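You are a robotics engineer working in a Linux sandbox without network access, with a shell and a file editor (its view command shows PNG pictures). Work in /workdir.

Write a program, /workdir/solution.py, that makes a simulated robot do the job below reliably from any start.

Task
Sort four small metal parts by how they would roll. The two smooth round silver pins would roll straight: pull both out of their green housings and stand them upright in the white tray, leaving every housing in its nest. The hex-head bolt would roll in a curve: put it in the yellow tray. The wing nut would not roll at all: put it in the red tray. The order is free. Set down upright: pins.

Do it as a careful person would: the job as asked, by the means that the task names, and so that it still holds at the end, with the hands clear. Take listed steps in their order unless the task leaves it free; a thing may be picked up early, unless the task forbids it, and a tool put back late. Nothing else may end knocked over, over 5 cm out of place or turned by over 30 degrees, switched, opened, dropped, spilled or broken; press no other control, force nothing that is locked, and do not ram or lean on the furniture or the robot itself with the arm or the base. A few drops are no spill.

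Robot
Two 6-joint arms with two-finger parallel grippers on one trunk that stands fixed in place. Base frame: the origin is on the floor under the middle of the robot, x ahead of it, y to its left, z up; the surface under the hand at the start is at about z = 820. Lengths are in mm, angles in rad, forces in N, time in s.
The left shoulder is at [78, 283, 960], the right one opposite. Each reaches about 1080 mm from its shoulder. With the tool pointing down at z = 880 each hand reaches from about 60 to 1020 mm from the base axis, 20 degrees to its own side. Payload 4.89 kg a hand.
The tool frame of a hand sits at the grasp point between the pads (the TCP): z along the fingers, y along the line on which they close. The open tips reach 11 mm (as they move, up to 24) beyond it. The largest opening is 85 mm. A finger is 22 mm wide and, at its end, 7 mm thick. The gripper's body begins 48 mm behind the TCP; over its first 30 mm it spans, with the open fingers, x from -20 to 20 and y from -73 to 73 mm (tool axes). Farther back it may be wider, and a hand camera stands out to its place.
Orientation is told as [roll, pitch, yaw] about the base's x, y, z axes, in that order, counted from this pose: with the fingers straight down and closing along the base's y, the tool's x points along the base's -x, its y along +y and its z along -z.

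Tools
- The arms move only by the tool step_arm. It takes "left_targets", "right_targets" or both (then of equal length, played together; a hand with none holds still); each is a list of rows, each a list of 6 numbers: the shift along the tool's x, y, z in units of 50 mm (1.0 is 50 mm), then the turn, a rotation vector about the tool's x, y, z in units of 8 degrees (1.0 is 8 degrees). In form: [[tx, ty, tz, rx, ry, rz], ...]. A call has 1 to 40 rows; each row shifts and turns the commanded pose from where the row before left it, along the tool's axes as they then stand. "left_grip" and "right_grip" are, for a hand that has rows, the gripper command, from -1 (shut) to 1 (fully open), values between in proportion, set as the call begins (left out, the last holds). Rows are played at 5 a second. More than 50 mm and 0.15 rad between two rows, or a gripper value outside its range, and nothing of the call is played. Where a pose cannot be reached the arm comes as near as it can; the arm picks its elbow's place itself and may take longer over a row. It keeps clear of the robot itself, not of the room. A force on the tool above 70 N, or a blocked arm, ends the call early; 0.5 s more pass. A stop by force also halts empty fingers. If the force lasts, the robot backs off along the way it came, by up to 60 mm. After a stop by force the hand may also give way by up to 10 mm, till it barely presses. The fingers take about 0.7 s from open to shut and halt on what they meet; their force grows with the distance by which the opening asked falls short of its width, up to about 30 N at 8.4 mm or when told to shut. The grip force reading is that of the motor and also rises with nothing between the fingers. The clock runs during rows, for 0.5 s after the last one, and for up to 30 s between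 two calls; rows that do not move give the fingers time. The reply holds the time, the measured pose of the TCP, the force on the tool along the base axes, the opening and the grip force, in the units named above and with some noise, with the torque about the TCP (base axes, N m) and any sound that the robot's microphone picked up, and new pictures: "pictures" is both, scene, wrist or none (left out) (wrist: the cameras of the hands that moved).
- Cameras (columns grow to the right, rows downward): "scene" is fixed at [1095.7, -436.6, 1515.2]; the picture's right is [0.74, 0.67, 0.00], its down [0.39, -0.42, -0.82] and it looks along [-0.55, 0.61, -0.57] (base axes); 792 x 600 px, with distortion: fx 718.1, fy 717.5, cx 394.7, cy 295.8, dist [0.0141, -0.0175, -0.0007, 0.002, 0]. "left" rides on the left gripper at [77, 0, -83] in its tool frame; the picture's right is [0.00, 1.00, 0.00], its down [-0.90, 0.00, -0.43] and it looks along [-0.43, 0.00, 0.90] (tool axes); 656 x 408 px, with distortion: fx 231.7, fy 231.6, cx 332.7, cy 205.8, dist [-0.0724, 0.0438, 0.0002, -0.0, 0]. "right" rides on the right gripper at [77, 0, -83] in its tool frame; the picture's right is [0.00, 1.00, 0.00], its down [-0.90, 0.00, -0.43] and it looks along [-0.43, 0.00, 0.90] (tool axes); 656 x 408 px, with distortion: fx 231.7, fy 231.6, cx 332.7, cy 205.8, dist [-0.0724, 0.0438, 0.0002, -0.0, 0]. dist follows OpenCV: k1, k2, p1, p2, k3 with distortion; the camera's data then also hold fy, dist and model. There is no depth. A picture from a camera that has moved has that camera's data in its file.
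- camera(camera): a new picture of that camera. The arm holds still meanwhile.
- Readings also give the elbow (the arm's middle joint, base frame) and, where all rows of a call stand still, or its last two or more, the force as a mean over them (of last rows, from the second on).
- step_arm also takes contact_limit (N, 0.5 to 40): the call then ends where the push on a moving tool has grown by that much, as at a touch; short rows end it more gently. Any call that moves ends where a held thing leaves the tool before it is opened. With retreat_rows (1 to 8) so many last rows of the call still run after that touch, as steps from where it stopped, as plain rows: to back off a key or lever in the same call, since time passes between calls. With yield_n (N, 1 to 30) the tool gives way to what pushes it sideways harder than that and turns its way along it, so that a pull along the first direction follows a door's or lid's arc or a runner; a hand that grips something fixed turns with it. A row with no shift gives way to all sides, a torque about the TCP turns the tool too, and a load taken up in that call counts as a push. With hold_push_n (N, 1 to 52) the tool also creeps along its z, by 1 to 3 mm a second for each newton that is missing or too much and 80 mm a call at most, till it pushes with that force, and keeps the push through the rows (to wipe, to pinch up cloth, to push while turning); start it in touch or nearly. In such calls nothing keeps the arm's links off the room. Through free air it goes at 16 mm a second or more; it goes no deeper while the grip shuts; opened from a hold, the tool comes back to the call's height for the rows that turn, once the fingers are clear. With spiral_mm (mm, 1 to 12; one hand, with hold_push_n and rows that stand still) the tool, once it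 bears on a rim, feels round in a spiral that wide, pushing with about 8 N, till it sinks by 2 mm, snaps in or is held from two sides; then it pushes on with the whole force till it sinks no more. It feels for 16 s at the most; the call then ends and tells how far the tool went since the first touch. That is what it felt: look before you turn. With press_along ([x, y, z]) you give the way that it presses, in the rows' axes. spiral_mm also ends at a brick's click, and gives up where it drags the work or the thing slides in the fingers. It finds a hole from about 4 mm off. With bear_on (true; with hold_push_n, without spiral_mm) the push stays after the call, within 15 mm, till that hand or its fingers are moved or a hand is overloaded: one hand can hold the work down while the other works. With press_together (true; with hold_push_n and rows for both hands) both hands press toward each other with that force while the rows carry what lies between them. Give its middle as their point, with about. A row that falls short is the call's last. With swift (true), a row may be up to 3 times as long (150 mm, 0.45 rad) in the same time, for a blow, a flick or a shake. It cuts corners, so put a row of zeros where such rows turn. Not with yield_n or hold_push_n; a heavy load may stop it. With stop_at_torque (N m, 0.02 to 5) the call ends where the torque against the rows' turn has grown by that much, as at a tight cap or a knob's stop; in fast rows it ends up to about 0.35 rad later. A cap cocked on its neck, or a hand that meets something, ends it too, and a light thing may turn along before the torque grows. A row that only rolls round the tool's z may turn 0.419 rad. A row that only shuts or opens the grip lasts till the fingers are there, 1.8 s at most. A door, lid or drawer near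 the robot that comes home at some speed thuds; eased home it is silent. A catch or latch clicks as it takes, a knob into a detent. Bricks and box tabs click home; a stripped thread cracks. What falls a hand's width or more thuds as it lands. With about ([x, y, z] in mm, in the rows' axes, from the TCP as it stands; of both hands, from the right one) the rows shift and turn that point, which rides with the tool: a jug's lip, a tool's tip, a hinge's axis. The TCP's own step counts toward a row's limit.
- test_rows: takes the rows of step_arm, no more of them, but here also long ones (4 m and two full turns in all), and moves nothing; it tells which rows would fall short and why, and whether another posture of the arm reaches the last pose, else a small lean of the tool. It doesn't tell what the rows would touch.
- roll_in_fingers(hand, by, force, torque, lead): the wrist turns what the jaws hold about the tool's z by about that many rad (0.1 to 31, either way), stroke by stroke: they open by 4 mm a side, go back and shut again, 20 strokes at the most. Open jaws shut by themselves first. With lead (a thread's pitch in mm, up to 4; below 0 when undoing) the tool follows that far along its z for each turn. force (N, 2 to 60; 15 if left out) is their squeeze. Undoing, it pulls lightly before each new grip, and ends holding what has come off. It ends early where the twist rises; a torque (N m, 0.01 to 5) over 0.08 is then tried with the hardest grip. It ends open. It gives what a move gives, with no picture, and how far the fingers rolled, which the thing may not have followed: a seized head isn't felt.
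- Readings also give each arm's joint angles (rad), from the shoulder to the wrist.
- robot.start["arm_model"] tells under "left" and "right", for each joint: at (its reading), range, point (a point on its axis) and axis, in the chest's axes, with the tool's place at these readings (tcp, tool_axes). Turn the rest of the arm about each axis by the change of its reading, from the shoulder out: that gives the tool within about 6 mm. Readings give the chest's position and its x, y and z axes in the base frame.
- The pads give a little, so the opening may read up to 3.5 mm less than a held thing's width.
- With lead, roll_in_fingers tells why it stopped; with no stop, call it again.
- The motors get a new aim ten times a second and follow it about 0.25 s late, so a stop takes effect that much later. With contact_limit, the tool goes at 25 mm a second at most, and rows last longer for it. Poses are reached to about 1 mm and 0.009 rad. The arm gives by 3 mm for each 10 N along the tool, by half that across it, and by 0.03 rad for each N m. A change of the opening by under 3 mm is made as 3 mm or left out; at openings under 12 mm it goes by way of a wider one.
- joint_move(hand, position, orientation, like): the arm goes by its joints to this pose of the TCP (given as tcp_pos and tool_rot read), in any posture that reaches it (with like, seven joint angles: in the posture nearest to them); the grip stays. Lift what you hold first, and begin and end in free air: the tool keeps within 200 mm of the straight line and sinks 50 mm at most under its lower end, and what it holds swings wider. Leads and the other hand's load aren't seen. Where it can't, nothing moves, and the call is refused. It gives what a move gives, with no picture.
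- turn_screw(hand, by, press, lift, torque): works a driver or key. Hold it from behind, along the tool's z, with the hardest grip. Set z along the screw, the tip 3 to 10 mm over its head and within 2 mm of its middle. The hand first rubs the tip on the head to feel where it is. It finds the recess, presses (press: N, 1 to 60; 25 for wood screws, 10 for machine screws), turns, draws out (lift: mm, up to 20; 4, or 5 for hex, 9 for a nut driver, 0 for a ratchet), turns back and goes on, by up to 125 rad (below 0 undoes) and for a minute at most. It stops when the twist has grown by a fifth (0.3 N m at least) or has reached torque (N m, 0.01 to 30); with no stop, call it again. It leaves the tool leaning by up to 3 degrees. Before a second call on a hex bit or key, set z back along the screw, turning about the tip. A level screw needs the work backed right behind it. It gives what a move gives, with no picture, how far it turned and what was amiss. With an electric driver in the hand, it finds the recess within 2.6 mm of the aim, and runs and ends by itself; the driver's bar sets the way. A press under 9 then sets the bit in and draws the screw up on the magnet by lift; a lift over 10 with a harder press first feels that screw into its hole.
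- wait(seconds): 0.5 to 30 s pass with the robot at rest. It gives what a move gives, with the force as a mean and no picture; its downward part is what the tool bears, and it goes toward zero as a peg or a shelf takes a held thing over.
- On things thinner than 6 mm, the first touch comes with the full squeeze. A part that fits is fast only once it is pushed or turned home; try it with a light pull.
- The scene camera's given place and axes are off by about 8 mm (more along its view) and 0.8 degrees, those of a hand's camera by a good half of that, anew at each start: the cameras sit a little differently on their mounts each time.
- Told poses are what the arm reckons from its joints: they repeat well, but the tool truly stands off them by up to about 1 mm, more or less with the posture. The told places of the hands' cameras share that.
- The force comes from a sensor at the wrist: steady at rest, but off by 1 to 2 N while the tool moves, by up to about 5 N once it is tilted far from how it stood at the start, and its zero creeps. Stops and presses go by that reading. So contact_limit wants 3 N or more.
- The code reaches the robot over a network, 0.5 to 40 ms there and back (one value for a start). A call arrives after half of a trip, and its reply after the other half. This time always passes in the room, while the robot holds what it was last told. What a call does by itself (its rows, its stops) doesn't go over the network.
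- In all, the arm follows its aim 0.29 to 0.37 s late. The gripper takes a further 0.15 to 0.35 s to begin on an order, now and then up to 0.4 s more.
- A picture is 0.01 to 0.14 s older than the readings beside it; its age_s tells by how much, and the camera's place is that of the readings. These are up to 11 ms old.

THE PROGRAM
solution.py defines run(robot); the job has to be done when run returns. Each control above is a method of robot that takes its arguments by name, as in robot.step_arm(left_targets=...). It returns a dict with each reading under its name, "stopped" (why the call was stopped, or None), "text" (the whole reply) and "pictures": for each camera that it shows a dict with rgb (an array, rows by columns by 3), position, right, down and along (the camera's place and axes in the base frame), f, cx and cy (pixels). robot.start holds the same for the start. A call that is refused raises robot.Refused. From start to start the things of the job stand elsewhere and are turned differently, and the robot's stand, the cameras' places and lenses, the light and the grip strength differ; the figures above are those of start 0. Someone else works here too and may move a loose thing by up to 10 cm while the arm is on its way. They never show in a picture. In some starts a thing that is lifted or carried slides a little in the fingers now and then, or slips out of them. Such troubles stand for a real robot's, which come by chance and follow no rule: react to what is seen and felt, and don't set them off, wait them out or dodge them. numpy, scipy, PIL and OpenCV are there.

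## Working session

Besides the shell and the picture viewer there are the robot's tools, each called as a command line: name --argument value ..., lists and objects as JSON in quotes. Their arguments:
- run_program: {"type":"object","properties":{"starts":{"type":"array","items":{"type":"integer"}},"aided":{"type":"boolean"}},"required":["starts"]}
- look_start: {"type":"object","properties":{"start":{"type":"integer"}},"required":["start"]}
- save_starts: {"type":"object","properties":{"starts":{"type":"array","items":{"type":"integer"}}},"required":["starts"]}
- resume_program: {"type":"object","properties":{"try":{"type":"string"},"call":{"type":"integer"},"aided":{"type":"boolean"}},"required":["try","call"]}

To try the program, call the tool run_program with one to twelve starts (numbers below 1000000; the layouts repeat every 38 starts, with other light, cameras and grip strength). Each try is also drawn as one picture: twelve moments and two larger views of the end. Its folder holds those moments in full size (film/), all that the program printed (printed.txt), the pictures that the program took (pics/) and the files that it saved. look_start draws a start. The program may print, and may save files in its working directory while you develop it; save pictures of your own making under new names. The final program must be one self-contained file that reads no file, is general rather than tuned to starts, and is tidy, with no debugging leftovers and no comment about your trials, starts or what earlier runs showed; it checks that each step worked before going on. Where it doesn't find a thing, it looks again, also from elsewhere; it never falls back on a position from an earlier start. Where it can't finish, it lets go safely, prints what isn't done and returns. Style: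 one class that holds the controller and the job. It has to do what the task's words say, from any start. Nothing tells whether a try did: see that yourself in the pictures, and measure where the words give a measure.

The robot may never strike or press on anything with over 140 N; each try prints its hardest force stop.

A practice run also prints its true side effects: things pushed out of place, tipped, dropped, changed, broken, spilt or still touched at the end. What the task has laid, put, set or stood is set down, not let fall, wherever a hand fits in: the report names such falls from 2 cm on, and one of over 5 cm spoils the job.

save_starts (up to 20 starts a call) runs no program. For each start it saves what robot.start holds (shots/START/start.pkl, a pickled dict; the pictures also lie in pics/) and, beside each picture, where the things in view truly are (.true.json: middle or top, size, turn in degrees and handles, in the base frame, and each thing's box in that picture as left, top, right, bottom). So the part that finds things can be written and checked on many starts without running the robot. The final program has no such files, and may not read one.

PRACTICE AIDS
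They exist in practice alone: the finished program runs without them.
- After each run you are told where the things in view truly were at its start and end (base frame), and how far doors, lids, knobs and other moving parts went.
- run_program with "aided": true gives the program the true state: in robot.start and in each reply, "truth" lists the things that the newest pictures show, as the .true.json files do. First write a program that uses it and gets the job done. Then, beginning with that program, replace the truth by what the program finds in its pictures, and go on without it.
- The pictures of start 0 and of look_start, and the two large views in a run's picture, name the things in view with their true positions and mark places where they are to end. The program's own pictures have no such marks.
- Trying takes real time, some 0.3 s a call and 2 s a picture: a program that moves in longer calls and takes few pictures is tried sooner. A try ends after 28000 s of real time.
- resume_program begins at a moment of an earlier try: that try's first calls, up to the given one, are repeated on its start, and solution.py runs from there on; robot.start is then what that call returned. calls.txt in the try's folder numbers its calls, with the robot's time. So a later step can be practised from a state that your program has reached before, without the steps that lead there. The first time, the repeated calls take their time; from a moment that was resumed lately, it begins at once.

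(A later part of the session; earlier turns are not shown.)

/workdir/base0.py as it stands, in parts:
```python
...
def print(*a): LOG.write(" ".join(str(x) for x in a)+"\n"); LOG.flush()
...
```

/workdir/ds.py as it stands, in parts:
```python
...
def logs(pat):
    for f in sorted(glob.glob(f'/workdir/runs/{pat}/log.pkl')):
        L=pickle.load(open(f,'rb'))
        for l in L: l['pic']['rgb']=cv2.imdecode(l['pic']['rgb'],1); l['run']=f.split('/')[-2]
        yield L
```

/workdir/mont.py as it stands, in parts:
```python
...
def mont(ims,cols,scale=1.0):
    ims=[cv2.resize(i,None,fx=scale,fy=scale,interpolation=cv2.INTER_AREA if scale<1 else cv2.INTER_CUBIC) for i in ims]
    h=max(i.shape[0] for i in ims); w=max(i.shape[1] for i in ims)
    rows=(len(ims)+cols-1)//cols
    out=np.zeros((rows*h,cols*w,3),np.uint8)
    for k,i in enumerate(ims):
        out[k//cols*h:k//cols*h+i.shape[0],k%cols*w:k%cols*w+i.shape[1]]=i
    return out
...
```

```bash
cd /workdir; for d in runs/005_*; do echo "== $d"; grep EVENT $d/log.txt | cut -c7- | sed 's/\.0//g; s/  */ /g' | tr '\n' ';'; echo; done
```

```text
== runs/005_start11
held wing nut [ 0.3 0.3 -17.5] 1 ;lost bolt lift [368.1 -86.1 900.7] [([335, -141, 828], -148, 60)];held bolt [ -0.6 -0.6 -18.2] 56 ;off -2 F -0.4 [([872, 178, 897], -90, 0)];held pin [(array([ -0.4, 0.6, -26.6]), 1)];off -2 F -0.4 [([973, 177, 897], -90, 0)];lost short aluminium pin carry [753.9 113. 975.9] [([620, 56, 848], -91, 0), ([825, 87, 903], 172, 90)];
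== runs/005_start12
held wing nut [ 0.4 0.9 -17.9] 0 ;held bolt [ -0.3 1.1 -19.2] 0 ;off 2 F 0.1 [([870, 181, 897], -90, 0)];held pin [(array([ 0.6, 0.4, -26.8]), 0)];off 3 F -0.5 [([971, 181, 897], -90, 0)];held pin [(array([ -0.1, 0.2, -25.8]), 1)];
== runs/005_start13
held wing nut [ -0.5 0.4 -17.5] 0 ;held bolt [ -0.2 -0.6 -17.5] 1 ;off 2 F -0.1 [([870, 231, 897], -90, 0)];held pin [(array([ 0.2, 0.3, -27. ]), 1)];off -4 F 1.5 [([974, 227, 897], -90, 0)];held pin [(array([ 1. , 1.4, -25.5]), 1)];
== runs/005_start14
lost wing nut lift [334.1 -21.3 899.9] [([335, -22, 830], 24, 0)];held wing nut [ 0.8 -0.1 -17.2] 0 ;held bolt [ -0.2 -0.3 -18.1] 1 ;off -4 F 2.1 [([873, 127, 897], -90, 0)];held pin [(array([ 0.2, 0.5, -24.7]), 2)];off 2 F 0.1 [([971, 131, 897], -89, 0)];held pin [(array([ -0.1, -0.1, -28.5]), 0)];
== runs/005_start17
held wing nut [ -0.6 -0.7 -16.6] 0 ;moved bolt 1 [341. 220. 0.] [([280, 253, 829], 57, 0)];held bolt [ 0.2 -1.4 -17.4] 1 ;off -2 F -0 [([872, 127, 897], -90, 0)];held pin [(array([ -0.2, -0.4, -26.4]), 0)];off 3 F -1 [([971, 131, 897], -90, 0)];held pin [(array([ 0.7, -0.4, -26. ]), 0)];
== runs/005_start19
held wing nut [ -0.9 -0.2 -17.4] 2 ;held bolt [ 1. 0.5 -18.1] 0 ;off 2 F -0.4 [([870, 181, 897], -90, 0)];held pin [(array([ 0.8, 0.2, -25.9]), 0)];off -3 F 0.2 [([973, 177, 897], -90, 0)];held pin [(array([ -0.3, -0. , -26.1]), 0)];
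== runs/005_start21
held wing nut [ 0.5 -0.4 -17.5] 0 ;lost bolt carry [445.4 193.9 899.6] [([372, 157, 825], -142, 172)];lost bolt lift [398.5 126. 900.2] [([372, 157, 825], -142, 172)];lost bolt lift [398.8 125.9 900.2] [([372, 157, 825], -142, 172)];off -2 F 0 [([871, 179, 897], -90, 0)];lost short aluminium pin lift [935.4 227.8 975.9] [([871, 179, 911], -90, 0), ([972, 179, 911], -90, 0)];off -4 F -0 [([972, 179, 897], -89, 0)];lost short aluminium pin lift [1012.7 282.9 983.9] [([871, 179, 911], -90, 0), ([972, 179, 911], -90, 0)];
== runs/005_start22
held wing nut [ 0.5 -0.6 -17. ] 0 ;held bolt [ 0. -0.4 -18.3] 1 ;off -4 F 0.7 [([872, 127, 897], -90, 0)];held pin [(array([ 0.6, 0.6, -26.2]), 1)];off 3 F -0.3 [([971, 131, 897], -90, 0)];held pin [(array([ 0.1, -0.1, -24.6]), 0)];
== runs/005_start3
moved wing nut 1 [348. -23. 0.] [([436, -36, 830], 110, 0)];held wing nut [ 1.6 0.5 -18.2] 0 ;held bolt [ 1.4 1. -18.3] 2 ;off -3 F -0.4 [([872, 177, 897], -90, 0)];held pin [(array([ -0.1, 1. , -26.2]), 0)];off -2 F 0.3 [([973, 177, 897], -90, 0)];held pin [(array([ -0.9, -0.1, -25.5]), 0)];
== runs/005_start5
held wing nut [ -0.5 0.1 -18. ] 0 ;lost bolt lift [377.1 175.1 900.9] [([382, 207, 825], 156, 172)];held bolt [ -1.1 -0.9 -22.8] 172 ;off 4 F -1.9 [([870, 131, 897], -90, 0)];held pin [(array([ 0.2, 0.2, -26.4]), 1)];off 2 F 0.3 [([971, 131, 897], -90, 0)];lost short aluminium pin carry [851.2 95. 977.1] [([621, 6, 848], -91, 0), ([892, 86, 904], -41, 87)];
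== runs/005_start7
held wing nut [ -0.5 -0.1 -16.8] 0 ;lost bolt lift [247.8 -34. 900.1] [([202, 29, 54], 67, 60)];lost bolt lift [201.8 28.8 900.6] [([202, 29, 54], 67, 60)];lost bolt lift [202.6 29. 899.4] [([202, 29, 54], 67, 60)];off -2 F -0.1 [([871, 129, 897], -90, 0)];held pin [(array([ 0.1, -0.6, -26. ]), 0)];off 4 F -2.3 [([970, 131, 897], -90, 0)];held pin [(array([ 1.1, -0.8, -24.6]), 1)];
== runs/005_start9
moved wing nut 1 [406. -35. 0.] [([465, -38, 830], -162, 0)];held wing nut [ -0.4 0.2 -16. ] 0 ;held bolt [ -0.5 -0.3 -19. ] 0 ;off 2 F -0.8 [([870, 131, 897], -90, 0)];held pin [(array([ 0.1, 0.8, -26.3]), 0)];off -4 F 0.9 [([974, 127, 897], -90, 0)];held pin [(array([ 0.3, 0.1, -25.4]), 1)];
```

```bash
cd /workdir && ls && cat vis.py && cat base0.py && cat solution.py | sed -n '/^def run/,$p'
```

```text
base0.py
ds.py
fing.py
he.pkl
he.py
kin.py
lib.py
mont.py
pics
runs
shots
solution.py
start0
t1.py
t2.py
t3.py
tab.py
v
vis.py
from types import SimpleNamespace
import cv2
import numpy as np
from scipy.spatial.transform import Rotation

TOOL_DOWN = np.diag([-1.0, 1.0, -1.0])
TIP=[10.0,9.5,11.0]

def tool_axes(angles):
    return Rotation.from_euler("xyz", angles).as_matrix() @ TOOL_DOWN

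def tip_reach(gap):
    return 11.0 + np.sqrt(55.0 ** 2 - (gap / 2 - 7.0) ** 2) - 42.0

def make_view(picture, tcp, axes, gap, mount):
    frame = np.array([picture["right"], picture["down"], picture["along"]], float)
    view = SimpleNamespace(
        rgb=np.asarray(picture["rgb"], np.float32),
        eye=np.asarray(picture["position"], float) + mount[:3] @ frame,
        frame=Rotation.from_euler("z", mount[3]).as_matrix() @ frame,
        focal=np.array([picture["f"], picture["fy"]]),
        centre=np.array([picture["cx"], picture["cy"]]),
        dist=np.asarray(picture["dist"], float), tcp=tcp, axes=axes, gap=gap)
    view.clear = np.ones(view.rgb.shape[:2], np.float32)
    reach = tip_reach(gap)
    for side in (-1, 1):
        inner = gap / 2 - 1.5
        pad = [(13, y, z) for y in (inner, inner + 18) for z in (reach - 45, reach + 1.5)]
        links = [(20, y, z) for y, z in ((inner, reach - 42), (inner + 34, reach - 42), (inner, -70), (76, -70))]
        body = [(22, y, z) for y in (0, 40) for z in (-47, -70)]
        for corners in (pad, links, body):
            box = np.array([[x * s, side * y, z] for x, y, z in corners for s in (-1, 1)])
            hull = cv2.convexHull(project(view, tcp + box @ axes.T).astype(np.int32))
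            cv2.fillConvexPoly(view.clear, hull, 0.0)
    return view

def project(view, points):
    local = (np.asarray(points, float) - view.eye) @ view.frame.T
    flat = local[..., :2] / np.maximum(local[..., 2:], 1.0)
    x, y = flat[..., 0], flat[..., 1]
    k1, k2, p1, p2, k3 = view.dist
    r2 = np.minimum(x * x + y * y, 4.0)
    bent = flat * (1 + r2 * (k1 + r2 * (k2 + r2 * k3)))[..., None]
    bent[..., 0] += 2 * p1 * x * y + p2 * (r2 + 2 * x * x)
    bent[..., 1] += 2 * p2 * x * y + p1 * (r2 + 2 * y * y)
    return np.clip(bent * view.focal + view.centre, -5000, 5000)

def sample(image, pixels):
    return cv2.remap(image, pixels.astype(np.float32), None, cv2.INTER_LINEAR)

def search(score, start, span, step, rounds=4):
    best, span, step = (np.array(v, float) for v in (start, span, step))
    for _ in range(rounds):
        axes = [np.arange(-round(a / b), round(a / b) + 1) * b for a, b in zip(span, step)]
        trials = best + np.stack(np.meshgrid(*axes), -1).reshape(-1, len(best))
        values = np.concatenate([score(trials[i:i + 4000]) for i in range(0, len(trials), 4000)])
        best, span, step = trials[values.argmax()], np.minimum(span, step), step / 2
    return best, float(values.max())

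def fit_mount(view):
    half, reach, y = TIP[0], TIP[1], view.gap / 2
    edges = [([half, y + t, reach], [0, 0, 1]) for t in np.linspace(1, 6, 10)]
    edges += [([t, y, TIP[2]], [0, -1, 0]) for t in np.linspace(-8, 8, 10)]
    edges += [([-11, y, reach - t], [0, -1, 0]) for t in np.linspace(3, 22, 10)]
    points, normals = (np.array(v, float) for v in zip(*edges))
    points, normals = (np.vstack([v, v * [1, -1, 1]]) @ view.axes.T for v in (points, normals))
    local = (view.tcp + points - view.eye) @ view.frame.T
    out = project(view, view.tcp + points + normals) - project(view, view.tcp + points)
    out *= 1.2 / np.linalg.norm(out, axis=1, keepdims=True)
    light = cv2.GaussianBlur(view.rgb.max(2), (0, 0), 0.8)
    def score(mounts):
        turn = Rotation.from_euler("z", mounts[:, 3:]).as_matrix()
        moved = (local - mounts[:, None, :3]) @ turn.transpose(0, 2, 1)
        pixels = project(view, view.eye + moved @ view.frame)
        return np.tanh((sample(light, pixels + out) - sample(light, pixels - out)) / 80).mean(1)
    mount, _ = search(score, [0, 0, 0, 0], [12, 12, 12, 0], [0.8, 0.8, 3, 1], 1)
    return search(score, mount, [0.8, 0.8, 3, 0.02], [0.4, 0.4, 1, 0.01], 5)

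def greenness(rgb):
    return (rgb[..., 1] - rgb[..., 0]) / (rgb[..., 1] + rgb[..., 0] + 20)

def ring(radius,n=48):
    a=np.linspace(0,2*np.pi,n,endpoint=False)
    return np.c_[np.cos(a),np.sin(a),0*a]*radius

def fit_disc(view, xy, z=935):
    g=cv2.GaussianBlur(view.rgb[...,1]-view.rgb[...,0],(0,0),0.7)
    def score(t):
        c=t[:,None,:]
        a=project(view,c+ring(11.7)); b=project(view,c+ring(13.3))
        return np.tanh((sample(g,b)-sample(g,a))/60).mean(1)
    return search(score,[*xy,z],[8,8,0],[1,1,1],5)


TABLE_Z=820.0
TRAY_HALF=np.array([95.0,62.5]); TRAY_RIM_Z=855.0

def place(shape, poses):
    """Model points (n, 3) at each of the poses (x, y, yaw)."""
    poses = np.atleast_2d(poses)
    cos, sin = np.cos(poses[:, 2:3]), np.sin(poses[:, 2:3])
    x = poses[:, :1] + cos * shape[:, 0] - sin * shape[:, 1]
    y = poses[:, 1:2] + sin * shape[:, 0] + cos * shape[:, 1]
    return np.stack([x, y, np.broadcast_to(shape[:, 2], x.shape)], -1)

def plan(view, centre, half, z, cell):
    """Points of a level grid and their pixels."""
    xs, ys = (np.arange(c - h, c + h + cell, cell) for c, h in zip(centre, np.broadcast_to(half, 2)))
    grid = np.stack([*np.meshgrid(xs, ys), np.full((len(ys), len(xs)), z)], -1)
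    return grid, project(view, grid)

def tint(rgb, colour):
    red, green, blue = np.moveaxis(rgb, -1, 0)
    return {"red": red - np.maximum(green, blue), "yellow": np.minimum(red, green) - blue,
            "green": green - red, "white": rgb.min(-1)}[colour]

def tray_outline(grow):
    long, short = TRAY_HALF + grow
    t = np.linspace(-1, 1, 16)
    sides = [np.c_[t * 80, 0 * t + s * short] for s in (-1, 1)] + [np.c_[0 * t + s * long, t * 48] for s in (-1, 1)]
    return np.c_[np.vstack(sides), np.full(64, TRAY_RIM_Z)]

def find_tray(view, colour, centre, half):
    shade = cv2.GaussianBlur(tint(view.rgb, colour), (0, 0), 0.6)
    cell = 3.0
    grid, pixels = plan(view, centre, np.add(half, 120), TRAY_RIM_Z, cell)
    flat, seen = sample(shade, pixels), sample(view.clear, pixels) > 0.99
    seen = cv2.erode(seen.astype(np.uint8), np.ones((5, 5), np.uint8))
    steps = [cv2.Sobel(flat, cv2.CV_32F, *d) / 4 * seen for d in ((1, 0), (0, 1))]
    size = np.hypot(*steps) + 15
    steps = np.dstack([s / size for s in steps])
    rim, outside, floor = tray_outline(-1.5), tray_outline(3.0), tray_outline(-35.0)
    guesses = []
    for yaw in np.radians(np.arange(-90, 90, 3)):
        inner, outer = (place(s, [0, 0, yaw])[0, :, :2] for s in (rim, outside))
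        pattern = np.zeros((81, 81, 2), np.float32)
        cells = np.round((inner + outer) / 2 / cell).astype(int) + 40
        pattern[cells[:, 1], cells[:, 0]] = inner - outer
        match = cv2.matchTemplate(steps, pattern, cv2.TM_CCORR)
        for _ in range(3):
            _, value, _, (col, row) = cv2.minMaxLoc(match)
            guesses.append((value, *grid[row + 40, col + 40, :2], yaw))
            cv2.circle(match, (col, row), 12, 0.0, -1)

    def score(poses):
        inner, outer = project(view, place(rim, poses)), project(view, place(outside, poses))
        seen = (sample(view.clear, inner) * sample(view.clear, outer)).reshape(-1, 4, 16)
        step = np.tanh((sample(shade, inner) - sample(shade, outer)) / 20).reshape(-1, 4, 16)
        sides = np.sort((step * seen).sum(2) / (seen.sum(2) + 2), axis=1)
        return sides @ [0.3, 0.3, 0.2, 0.2]

    fits = []
    for _, *guess in sorted(guesses, reverse=True)[:20]:
        pose, value = search(score, guess, [4, 4, 0.03], [2, 2, 0.015], 3)
        pixels = project(view, place(floor, pose))
        inside = sample(view.rgb, pixels)[sample(view.clear, pixels) > 0.99]
        if len(inside) > 10 and colour_of(np.median(inside, 0)) == colour:
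            fits.append((value, pose))
    return sorted(fits,key=lambda f:-f[0])

def colour_of(rgb):
    best = max(("red", "yellow"), key=lambda c: tint(rgb, c))
    return best if tint(rgb, best) > 0.3 * rgb.max() else "white"
import numpy as np, cv2, pickle
from scipy.spatial.transform import Rotation as Rot
R0=np.diag([-1.,1,-1])
np.set_printoptions(precision=1,suppress=True)
def rot(pitch,yaw,roll=0): return Rot.from_euler('xyz',[roll,pitch,yaw]).as_matrix()@R0
D=np.radians
LOG=open("log.txt","w")
def print(*a): LOG.write(" ".join(str(x) for x in a)+"\n"); LOG.flush()
class B:
    def __init__(s,robot):
        s.r=robot; s.last=robot.start; s.T={}; s.log=[]; s.see(robot.start)
        s.cmd={h:s.pose(h) for h in ('left','right')}
    def see(s,r):
        if r.get('truth'):
            s.now=r['truth']
            for t in r['truth']:
                if 'centre' in t and t['name'] in ('bolt','wing nut','pass tray','hold tray','reject tray'):
                    o=s.T.get(t['name']); s.T[t['name']]=t
                if 'top' in t: s.T['top']=t
    def pose(s,h):
        return np.array(s.last[h+'_tcp_pos']),np.array(s.last[h+'_tool_rot'])
    def show(s,h,tag):
        l=s.last; print('%-22s t%.0f'%(tag,l['time_s']),l[h+'_tcp_pos'],'F',l[h+'_wrist_force'],'gap',l[h+'_finger_gap'],l[h+'_gripper_force'],l['stopped'] or '')
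    def move(s,h,p,pitch=None,yaw=None,step=35,grip=None,tag='',**kw):
        p0,e0=s.cmd[h]; p=np.array(p,float); e=np.array([0,e0[1] if pitch is None else D(pitch),e0[2] if yaw is None else D(yaw)])
        n=int(max(1,np.ceil(np.linalg.norm(p-p0)/step),np.ceil(np.linalg.norm(e-e0)/0.13)))
        Rs=[Rot.from_euler('xyz',x).as_matrix()@R0 for x in np.linspace(e0,e,n+1)]
        rows=[list(a.T@(p-p0)/n/50)+list(Rot.from_matrix(a.T@b).as_rotvec()/D(8)) for a,b in zip(Rs,Rs[1:])]
        if grip is not None: kw[h+'_grip']=grip/42.5-1
        for k in range(0,n,40):
            s.last=s.r.step_arm(**{h+'_targets':rows[k:k+40]},**kw)
            if s.last['stopped']: break
        pp,ee=s.pose(h)
        s.cmd[h]=(pp,e) if s.last['stopped'] else (p,e)
        s.show(h,tag+' err %s %s'%(pp-p,np.round((ee-e)*1000)))
    def grip(s,h,g):
        s.last=s.r.step_arm(**{h+'_targets':[[0]*6],h+'_grip':g/42.5-1}); s.show(h,'grip')
    def pic(s,c,tag=''):
        r=s.r.camera(camera=c); s.see(r)
        h=c if c!='scene' else 'left'
        s.log.append(dict(tag=tag,cam=c,pic=r['pictures'][c],truth=r.get('truth'),tcp=s.last[h+'_tcp_pos'],rot=s.last[h+'_tool_rot'],gap=s.last[h+'_finger_gap']))
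        return r
    def save(s):
        for l in s.log: l['pic']=dict(l['pic'],rgb=cv2.imencode('.png',np.ascontiguousarray(l['pic']['rgb']))[1])
        pickle.dump(s.log,open('log.pkl','wb'))
def run(robot):
    b=B(robot); h='left'; rng=np.random.default_rng(int(robot.start['left_tcp_pos'][0]*10))
    pins=sorted(t['centre'] for t in robot.start['truth'] if t['name']=='short aluminium pin')
    def tr(n): return [(t['centre'],t['yaw'],t['tilt']) for t in b.now if t['name']==n]
    def lost(name,tag):
        if b.last[h+'_finger_gap']<4 or b.last[h+'_gripper_force']<8:
            p=b.pose(h)[0]; b.last=robot.wait(seconds=1.5)
            b.move(h,p+[0,0,50],grip=50); b.pic(h,'lost'); b.pic('scene','lostscene'); print('EVENT lost',name,tag,p,tr(name)); return True
    b.move('right',[350,-450,1200],0,0)
    b.move(h,[320,80,1000],25,0); b.pic(h,'calib')
    b.move(h,[420,50,1100],15,0); b.pic(h,'surveyA')
    b.move(h,[580,50,1120],0,0); b.pic(h,'surveyB')
    def tray(n):
        t=b.T.get(n) or b.T['top']; c=np.array(t.get('centre') or t['top'],float); c[2]=0
        a=D(t['yaw']+90); return c,(np.degrees(a)+90)%180-90
    for name,trn in (('wing nut','reject tray'),('bolt','hold tray')):
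      for attempt in range(3):
        for k,z in enumerate((930,880,880,880)):
            t=b.T[name]; c=np.array(t['centre']); yaw=(t['yaw']+90)%180-90; c[2]=0
            b.move(h,c+[0,0,z]+(k==0)*np.r_[rng.normal(0,5,2),0],0,yaw if k else 0,grip=40); b.pic(h,name+str(min(k,1)))
            if np.linalg.norm(b.T[name]['centre'][:2]-c[:2])>2: print('EVENT moved',name,k,c,tr(name))
            elif k: break
        b.move(h,c+[0,0,847],contact_limit=6,tag='touch')
        b.grip(h,0)
        b.move(h,c+[0,0,900])
        if lost(name,'lift'): continue
        c,yaw=tray(trn)
        b.move(h,c+[0,0,900],0,yaw)
        if lost(name,'carry'): continue
        b.move(h,c+[30,0,960],0,yaw); b.pic(h,name+'over')
        if lost(name,'look'): continue
        c2,yaw=tray(trn); print('EVENT held',name,np.array(tr(name)[0][0])-b.pose(h)[0],tr(name)[0][2],'tray moved' if np.linalg.norm(c2-c)>3 else ''); c=c2
        b.move(h,c+[0,0,870],0,yaw)
        b.move(h,c+[0,0,840],contact_limit=6,tag='set')
        b.grip(h,35)
        b.move(h,c+[0,0,940]); b.pic(h,name+'done'); break
    y=pins[0][1]; x=pins[0][0]
    b.move(h,[550,50,1020],40,-155,grip=50)
    b.move(h,[x-200,y-80,1050]); b.pic(h,'rack')
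    d=np.array([np.cos(D(25)),np.sin(D(25)),0]); n=np.array([-d[1],d[0],0])
    for k,pin in enumerate(pins):
        off=rng.choice([-4,-3,-2,2,3,4])
        g=np.array([pin[0],pin[1],935.])-d*10+n*off
        b.move(h,g+[0,0,50],grip=50)
        b.move(h,g+[0,0,2],contact_limit=6,tag='down'); f0=np.array(b.last[h+'_wrist_force'])
        b.grip(h,0); f1=np.array(b.last[h+'_wrist_force'])-f0
        b.move(h,g+[0,0,42],step=10,tag='lift'); b.pic(h,'pin%d_held'%k)
        print('EVENT off',off,'F',round(f1@n,1),[t for t in tr('bearing housing') if np.hypot(t[0][0]-pin[0],t[0][1]-pin[1])<40])
        if lost('short aluminium pin','lift'): continue
        c,yaw=tray('pass tray'); a=np.array([np.cos(D(yaw)),np.sin(D(yaw)),0])
        t=c+a*(30 if k==0 else -30)-d*10
        b.move(h,c+[-40,0,977],step=25); b.pic(h,'pin%d_over'%k)
        if lost('short aluminium pin','carry'): continue
        print('EVENT held pin',[(np.array(p[0])-b.pose(h)[0]-d*10,p[2]) for p in tr('short aluminium pin') if p[0][2]>925])
        c,yaw=tray('pass tray'); a=np.array([np.cos(D(yaw)),np.sin(D(yaw)),0])
        t=c+a*(30 if k==0 else -30)-d*10
        b.move(h,t+[0,0,940],step=25)
        b.move(h,t+[0,0,895],step=25)
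        if lost('short aluminium pin','lower'): continue
        b.move(h,t+[0,0,860],contact_limit=6,tag='set')
        b.grip(h,45)
        b.move(h,t+[0,0,960]); b.pic(h,'pin%d_done'%k)
    b.save()
```

```bash
cd /workdir && cat kin.py lib.py ds.py t1.py mont.py && cat runs/005_start21/log.txt | cut -c1-220 && ls runs runs/005_start21
```

```text
from lib import *
class Arm:
    def __init__(s,st,h):
        m=st['arm_model'][h]; k=[0,1,3,4,5,6]; c=np.array([0,0,960.])
        s.q0=np.array(m['at'])[k]; s.rng=np.array(m['range'])[k]; s.P=np.array(m['point'])[k]+c; s.A=np.array(m['axis'])[k]; s.A/=np.linalg.norm(s.A,axis=1,keepdims=True)
        s.tcp=np.array(m['tcp'])+c; s.R=Rot.from_matrix(np.array(m['tool_axes']).T).as_matrix()
    def fk(s,q):
        R=np.eye(3); t=np.zeros(3); P=[];A=[]
        for p,a,d in zip(s.P,s.A,q-s.q0):
            P.append(R@p+t);A.append(R@a)
            r=cv2.Rodrigues(a*d)[0]; t=t+R@(p-r@p); R=R@r
        return R@s.tcp+t,R@s.R,np.array(P),np.array(A)
    def ik(s,p,R,q):
        q=q.copy()
        for i in range(60):
            t,Rt,P,A=s.fk(q); e=np.r_[p-t,300*cv2.Rodrigues(R@Rt.T)[0].ravel()]
            if np.linalg.norm(e)<0.3: return q
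            J=np.r_[np.cross(A,t-P).T,300*A.T]
            dq=np.linalg.solve(J.T@J+100*np.eye(6),J.T@e); dq*=min(1,0.4/np.abs(dq).max()); q=q+dq
            q[2]=max(q[2],0.03)
        return None
    def caps(s,q):
        t,R,P,A=s.fk(q); out=(P[3]-P[4]); out/=np.linalg.norm(out)
        C=[(P[1],P[2]-out*131,55),(P[2],P[2]-out*140,60),(P[2],P[3],42),(P[3]+out*20,P[4],42),(P[4],t-R[:,2]*242,44),(t-R[:,2]*262,t-R[:,2]*90,44)]
        return np.vstack([np.c_[np.linspace(a,b,25),np.full(25,r)] for a,b,r in C])
def boxd(S,lo,hi): return (np.linalg.norm(np.maximum(0,np.maximum(lo-S[:,:3],S[:,:3]-hi)),axis=1)-S[:,3]).min()
def toolR(az,tilt,flip=False):
    # z leans by tilt toward azimuth az
    z=np.array([np.sin(tilt)*np.cos(az),np.sin(tilt)*np.sin(az),-np.cos(tilt)]); y=np.array([-np.sin(az),np.cos(az),0])*(-1 if flip else 1)
    return np.c_[np.cross(y,z),y,z]
if __name__=='__main__':
    st=load(0)
    for dx,py in ((0,179),(50,179),(0,129),(0,29),(0,229)):
      for px in (871,972):
        for h in ('left','right'):
            a=Arm(st,h); print('pin',px+dx,py,h)
            for tilt in (0,15,25,35,45,55):
                row=[]
                for az in (-20,0,20,40,60,80,100):
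                    q=a.ik(np.array([px+dx,py,940.]),toolR(np.radians(az),np.radians(tilt)),a.q0)
                    if q is None: row.append('      -       '); continue
                    S=a.caps(q); c=min(boxd(S,np.array([700+dx,py+221,800]),np.array([740+dx,py+301,1600])),boxd(S,np.array([700+dx,py+221,1280]),np.array([1070+dx,py+301,1460])))
                    row.append('%4d e%.2f %4.1f'%(c,q[2],q[5]))
                if any('e' in r for r in row): print('  t%2d'%tilt,'|'.join(row))
import pickle,json,cv2,numpy as np
from scipy.spatial.transform import Rotation as Rot
def load(s): return pickle.load(open(f'/workdir/shots/{s}/start.pkl','rb'))
def truth(s):
    T={}
    for c in ('scene','left','right'):
        for t in json.load(open(f'/workdir/shots/{s}/pics/000_{c}.true.json'))['things']:
            if 'centre' in t: T[(t['name'],tuple(t['centre']))]=t
    return list(T.values())
def K(p): return np.array([[p['f'],0,p['cx']],[0,p['fy'],p['cy']],[0,0,1.]])
def RC(p): return np.array([p['right'],p['down'],p['along']],float)
def ray(p,uv):
    n=cv2.undistortPoints(np.array(uv,float).reshape(-1,1,2),K(p),np.array(p['dist'],float)).reshape(-1,2)
    d=np.c_[n,np.ones(len(n))]@RC(p); return d/np.linalg.norm(d,axis=1,keepdims=True)
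def onz(p,uv,z):
    d=ray(p,uv); o=np.array(p['position']); return o+d*((z-o[2])/d[:,2:])
def proj(p,X):
    X=(np.array(X,float).reshape(-1,3)-p['position'])@RC(p).T
    return cv2.projectPoints(X,np.zeros(3),np.zeros(3),K(p),np.array(p['dist'],float))[0].reshape(-1,2)
def tri(os,ds):
    A=sum(np.eye(3)-np.outer(d,d) for d in ds); b=sum((np.eye(3)-np.outer(d,d))@o for o,d in zip(os,ds)); return np.linalg.solve(A,b)
from lib import *
import glob
def logs(pat):
    for f in sorted(glob.glob(f'/workdir/runs/{pat}/log.pkl')):
        L=pickle.load(open(f,'rb'))
        for l in L: l['pic']['rgb']=cv2.imdecode(l['pic']['rgb'],1); l['run']=f.split('/')[-2]
        yield L
from ds import *
import vis,time
from vis import *
from mont import mont
np.set_printoptions(precision=2,suppress=True,linewidth=200)
def V(l,m): return make_view(l['pic'],np.array(l['tcp']),tool_axes(l['rot']),l['gap'],m)
if __name__=='__main__':
  ims=[]
  for L in logs('004_*'):
    for l in L:
        if l['tag'] in('surveyA','surveyB','final'):
            m,sc=fit_mount(V(l,np.zeros(4))); print(l['run'],m[:3],np.degrees(m[3]).round(2),round(sc,2))
            if l['tag']=='surveyA': M=m
    s=int(L[0]['run'].split('start')[1]); pins=sorted(t['centre'] for t in truth(s) if 'alum' in t['name'])
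    for l in L:
        if l['tag'][:3]=='pin' and l['tag'][4:] in('_40','_0'):
            p=np.array(pins[int(l['tag'][3])]); v=V(l,M); c,sc=fit_disc(v,p[:2]); e=c-p; d=np.radians(25)
            print('    ',l['tag'],'along %.2f across %.2f'%(e[0]*np.cos(d)+e[1]*np.sin(d),-e[0]*np.sin(d)+e[1]*np.cos(d)),round(sc,2),end='')
        if s==2 and l['tag'] in ('surveyA','boltheld','pin0_0','wing nut1'):
            v=V(l,M); ims.append((v.rgb[...,::-1]*np.array([1,1,0])+v.rgb[...,::-1]*[0,0,1]*v.clear[...,None]+[0,0,150]*(1-v.clear[...,None])).astype(np.uint8))
    print()
  cv2.imwrite('v/m1.png',mont(ims,2,1))
import sys,cv2,numpy as np
def mont(ims,cols,scale=1.0):
    ims=[cv2.resize(i,None,fx=scale,fy=scale,interpolation=cv2.INTER_AREA if scale<1 else cv2.INTER_CUBIC) for i in ims]
    h=max(i.shape[0] for i in ims); w=max(i.shape[1] for i in ims)
    rows=(len(ims)+cols-1)//cols
    out=np.zeros((rows*h,cols*w,3),np.uint8)
    for k,i in enumerate(ims):
        out[k//cols*h:k//cols*h+i.shape[0],k%cols*w:k%cols*w+i.shape[1]]=i
    return out
if __name__=='__main__':
    out,cols,scale=sys.argv[1],int(sys.argv[2]),float(sys.argv[3])
    cv2.imwrite(out,mont([cv2.imread(f) for f in sys.argv[4:]],cols,scale))
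 err [0.1 0.5 0.1] [ 4. -2.  0.] t3 [350.1, -449.5, 1200.1] F [0.0, 0.0, 0.3] gap 85.1 0.1 
 err [-0.8  0.3 -0.5] [ 4. -1.  5.] t6 [319.2, 80.3, 999.5] F [-0.7, -1.0, -2.0] gap 85.1 0.1 
 err [ 0.1 -0.1 -0.2] [0. 3. 4.] t7 [420.1, 49.9, 1099.8] F [-0.6, -0.5, -1.3] gap 85.1 0.2 
 err [0.3 0.1 0.2] [0. 3. 0.] t9 [580.3, 50.1, 1120.2] F [-0.1, 0.1, -0.8] gap 85.1 0.0 
 err [-0.6  0.5 -0.9] [ 0. -2.  0.] t12 [391.8, 6.6, 929.1] F [0.1, 0.1, -0.2] gap 40.3 0.0 
 err [-0.8  0.6 -0.9] [0. 0. 2.] t13 [404.2, 5.6, 879.1] F [0.0, 0.1, -0.4] gap 40.3 0.1 
touch err [-0.2  0.2 -0.3] [0. 0. 2.] t15 [404.8, 5.2, 846.7] F [0.0, 0.0, -0.1] gap 40.3 0.1 
grip                   t16 [404.8, 5.2, 846.6] F [0.0, 0.1, -0.3] gap 12.5 39.3 
 err [-0.2  0.3 -0.7] [0. 0. 2.] t17 [404.8, 5.3, 899.3] F [-0.3, 0.5, -1.1] gap 12.5 40.1 
 err [-0.5  0.3 -0.2] [ 0. -4.  2.] t19 [589.5, -84.7, 899.8] F [-0.5, 0.1, -0.9] gap 12.5 39.6 
 err [-0.5  0.4 -0.5] [ 0. -4.  2.] t20 [619.5, -84.6, 959.5] F [-0.4, -0.2, -0.4] gap 12.5 39.8 
EVENT held wing nut [  0.5  -0.4 -17.5] 0 
 err [-0.8  0.2 -0.3] [ 0. -5.  2.] t22 [589.2, -84.8, 869.7] F [-0.1, -0.2, -0.5] gap 12.5 39.5 
set err [-0.7  0.2 10.5] [ 0. -5.  2.] t23 [589.3, -84.8, 850.5] F [0.1, 0.0, 0.9] gap 12.5 39.8 stopped in row 1 (left hand): the force on the tool changed by as much as was asked; the commanded pose now lies on the row
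grip                   t25 [589.3, -84.8, 850.5] F [-0.3, 0.3, 0.0] gap 35.5 0.2 
 err [ 0.1 -0.2 -0.7] [ 0. -5.  2.] t26 [590.1, -85.2, 939.3] F [-0.4, 0.4, -0.7] gap 35.5 0.1 
 err [ 0.1 -0.1 -1.3] [-3. -2.  2.] t30 [249.5, 190.9, 928.7] F [-0.8, -0.1, -0.8] gap 40.8 0.1 
 err [ 0.4 -0.2 -0.8] [4. 2. 0.] t32 [246.4, 192.8, 879.2] F [-0.2, 0.0, -0.7] gap 40.8 0.1 
touch err [ 0.4 -0.1 -0.4] [ 4.  2. -2.] t35 [246.4, 192.9, 846.6] F [0.3, -0.5, -0.5] gap 40.8 0.0 
grip                   t36 [246.3, 193.0, 846.6] F [0.2, -0.3, -0.6] gap 9.6 39.9 
 err [ 0.1 -0.1 -1. ] [ 4.  2. -2.] t37 [246.1, 192.9, 899.0] F [-0.5, -0.3, -1.5] gap 9.6 39.8 
 err [-144.6   -1.1   -0.4] [  0.   0. 501.] t39 [445.4, 193.9, 899.6] F [-0.7, 0.0, -0.2] gap 0.0 26.1 stopped in row 6 (left hand): the held thing left the tool; the commanded pose is now the measured one
 err [-0.6  0.1  0.3] [ -4.  -3. 501.] t42 [444.8, 194.0, 949.9] F [-0.2, -0.4, -1.2] gap 50.4 0.0 
EVENT lost bolt carry [445.4 193.9 899.6] [([372.0, 157.0, 825.0], -142.0, 172)]
 err [ 25.  -28.9   0. ] [ -2.  -3. 501.] t44 [401.0, 130.6, 930.0] F [-0.2, 0.0, -0.3] gap 40.3 0.1 
 err [ 26.8 -31.2  -0.4] [  3.  -2. 498.] t46 [398.8, 125.8, 879.6] F [0.2, 0.1, -0.8] gap 40.3 0.1 
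touch err [ 26.8 -31.1   0.4] [  3.  -2. 496.] t48 [398.8, 125.9, 847.4] F [0.0, -0.2, -0.1] gap 40.3 0.0 
grip                   t50 [398.8, 125.9, 847.3] F [-0.3, -0.4, 0.2] gap 0.0 28.6 
 err [ 26.5 -31.    0.2] [  2.  -2. 505.] t50 [398.5, 126.0, 900.2] F [-0.3, 0.2, -0.6] gap 0.0 28.7 
 err [ 37.8 -14.4   0.5] [ -2.  -2. 505.] t54 [436.3, 111.6, 950.7] F [-0.4, 0.1, -0.5] gap 49.9 0.1 
EVENT lost bolt lift [398.5 126.  900.2] [([372.0, 157.0, 825.0], -142.0, 172)]
 err [ 27.7 -29.4   0. ] [ -4.  -4. 497.] t56 [402.2, 125.3, 930.0] F [-0.3, -0.2, -0.2] gap 40.0 0.1 
 err [ 27.1 -30.9   0. ] [  3.  -2. 503.] t58 [399.1, 126.1, 880.0] F [0.1, -0.1, -0.2] gap 40.0 0.1 
touch err [ 26.8 -30.9   0.3] [  3.  -2. 502.] t60 [398.8, 126.1, 847.3] F [-0.3, 0.0, -0.1] gap 40.0 0.0 
grip                   t62 [398.8, 126.0, 847.3] F [-0.3, -0.1, -0.2] gap 0.0 31.1 
 err [ 26.8 -31.1   0.2] [  2.  -2. 502.] t63 [398.8, 125.9, 900.2] F [0.0, -0.3, -0.8] gap 0.0 30.3 
 err [ 38.4 -14.8   0.2] [  0.  -1. 501.] t66 [437.2, 111.1, 950.4] F [-0.5, -0.1, -0.9] gap 49.6 0.0 
EVENT lost bolt lift [398.8 125.9 900.2] [([372.0, 157.0, 825.0], -142.0, 172)]
 err [56.2 67.9  0.1] [ -4.  -2. 495.] t73 [606.2, 117.9, 1020.1] F [1.4, -0.5, -1.5] gap 49.6 0.1 
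 err [ 17.6 119.9   0.2] [ -2.  -2. 497.] t74 [688.6, 218.9, 1050.2] F [1.0, -0.6, -1.4] gap 49.6 0.1 
 err [-70.2 171.4   9.7] [ -7.  -4. 494.] t77 [792.6, 344.4, 994.7] F [1.0, -0.4, -1.8] gap 49.6 0.1 stopped in row 7 (left hand): the arm was blocked (forearm on something outside); the commanded pose is now the measure
down err [72.6 53.9 -0.9] [ -9.  -5. 494.] t86 [935.4, 226.9, 936.1] F [1.0, -0.8, -1.6] gap 49.6 0.1 
grip                   t87 [935.3, 226.9, 936.1] F [0.9, -0.8, -1.6] gap 0.0 29.0 
lift err [72.6 54.8 -1.1] [ -9.  -5. 494.] t89 [935.4, 227.8, 975.9] F [1.3, -0.8, -1.4] gap 0.0 28.5 
EVENT off -2 F 0.0 [([871.0, 179.0, 897.0], -90.0, 0)]
 err [38.1 81.1 -1.5] [-10.  -5. 492.] t92 [973.5, 308.9, 1024.4] F [1.1, -0.8, -1.4] gap 49.6 0.0 
EVENT lost short aluminium pin lift [935.4 227.8 975.9] [([871.0, 179.0, 911.0], -90.0, 0), ([972.0, 179.0, 911.0], -90.0, 0)]
 err [ 47.7 112.1   7. ] [ -5.  -2. 494.] t94 [1012.3, 283.2, 992.0] F [1.1, -0.2, -1.5] gap 49.6 0.0 
down err [ 47.9 111.9   7.5] [ -5.  -1. 495.] t96 [1012.5, 283.0, 944.5] F [1.2, -0.7, -1.6] gap 49.6 0.1 
grip                   t98 [1012.5, 282.9, 944.5] F [1.3, -0.7, -1.6] gap 0.0 29.1 
lift err [ 48.1 111.8   6.9] [ -5.  -1. 495.] t99 [1012.7, 282.9, 983.9] F [1.4, -0.9, -1.6] gap 0.0 28.7 
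EVENT off -4 F -0.0 [([972.0, 179.0, 897.0], -89.0, 0)]
 err [ -4.8  52.  -23.6] [ -7.   2. 495.] t103 [1007.9, 334.9, 1010.3] F [1.7, -0.1, -1.2] gap 49.9 0.1 stopped in row 4 (left hand): the arm was blocked (forearm on something outside); the commanded pose is now the meas
EVENT lost short aluminium pin lift [1012.7  282.9  983.9] [([871.0, 179.0, 911.0], -90.0, 0), ([972.0, 179.0, 911.0], -90.0, 0)]
runs:
003_start0
004_start16
004_start18
004_start2
004_start4
004_start6
004_start8
005_start11
005_start12
005_start13
005_start14
005_start17
005_start19
005_start21
005_start22
005_start3
005_start5
005_start7
005_start9

runs/005_start21:
calls.txt
film
film.png
log.pkl
log.txt
pics
printed.txt
solution.py
```

```bash
cd /workdir && cat > t4.py <<'E'
from t1 import *
ims=[]
for L in logs('005_start5'):
    print([l['tag'] for l in L])
    for l in L:
        if l['tag'] in('calib','surveyA','surveyB','rack','lost','bolt0'):
            ims.append(l['pic']['rgb'][...,::-1].copy())
cv2.imwrite('v/m1.png',mont(ims,3,1))
E
python t4.py
```

```text
['calib', 'surveyA', 'surveyB', 'wing nut0', 'wing nut1', 'wing nutover', 'wing nutdone', 'bolt0', 'bolt1', 'lost', 'lostscene', 'bolt0', 'bolt1', 'boltover', 'boltdone', 'rack', 'pin0_held', 'pin0_over', 'pin0_done', 'pin1_held', 'pin1_over', 'lost', 'lostscene']
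```

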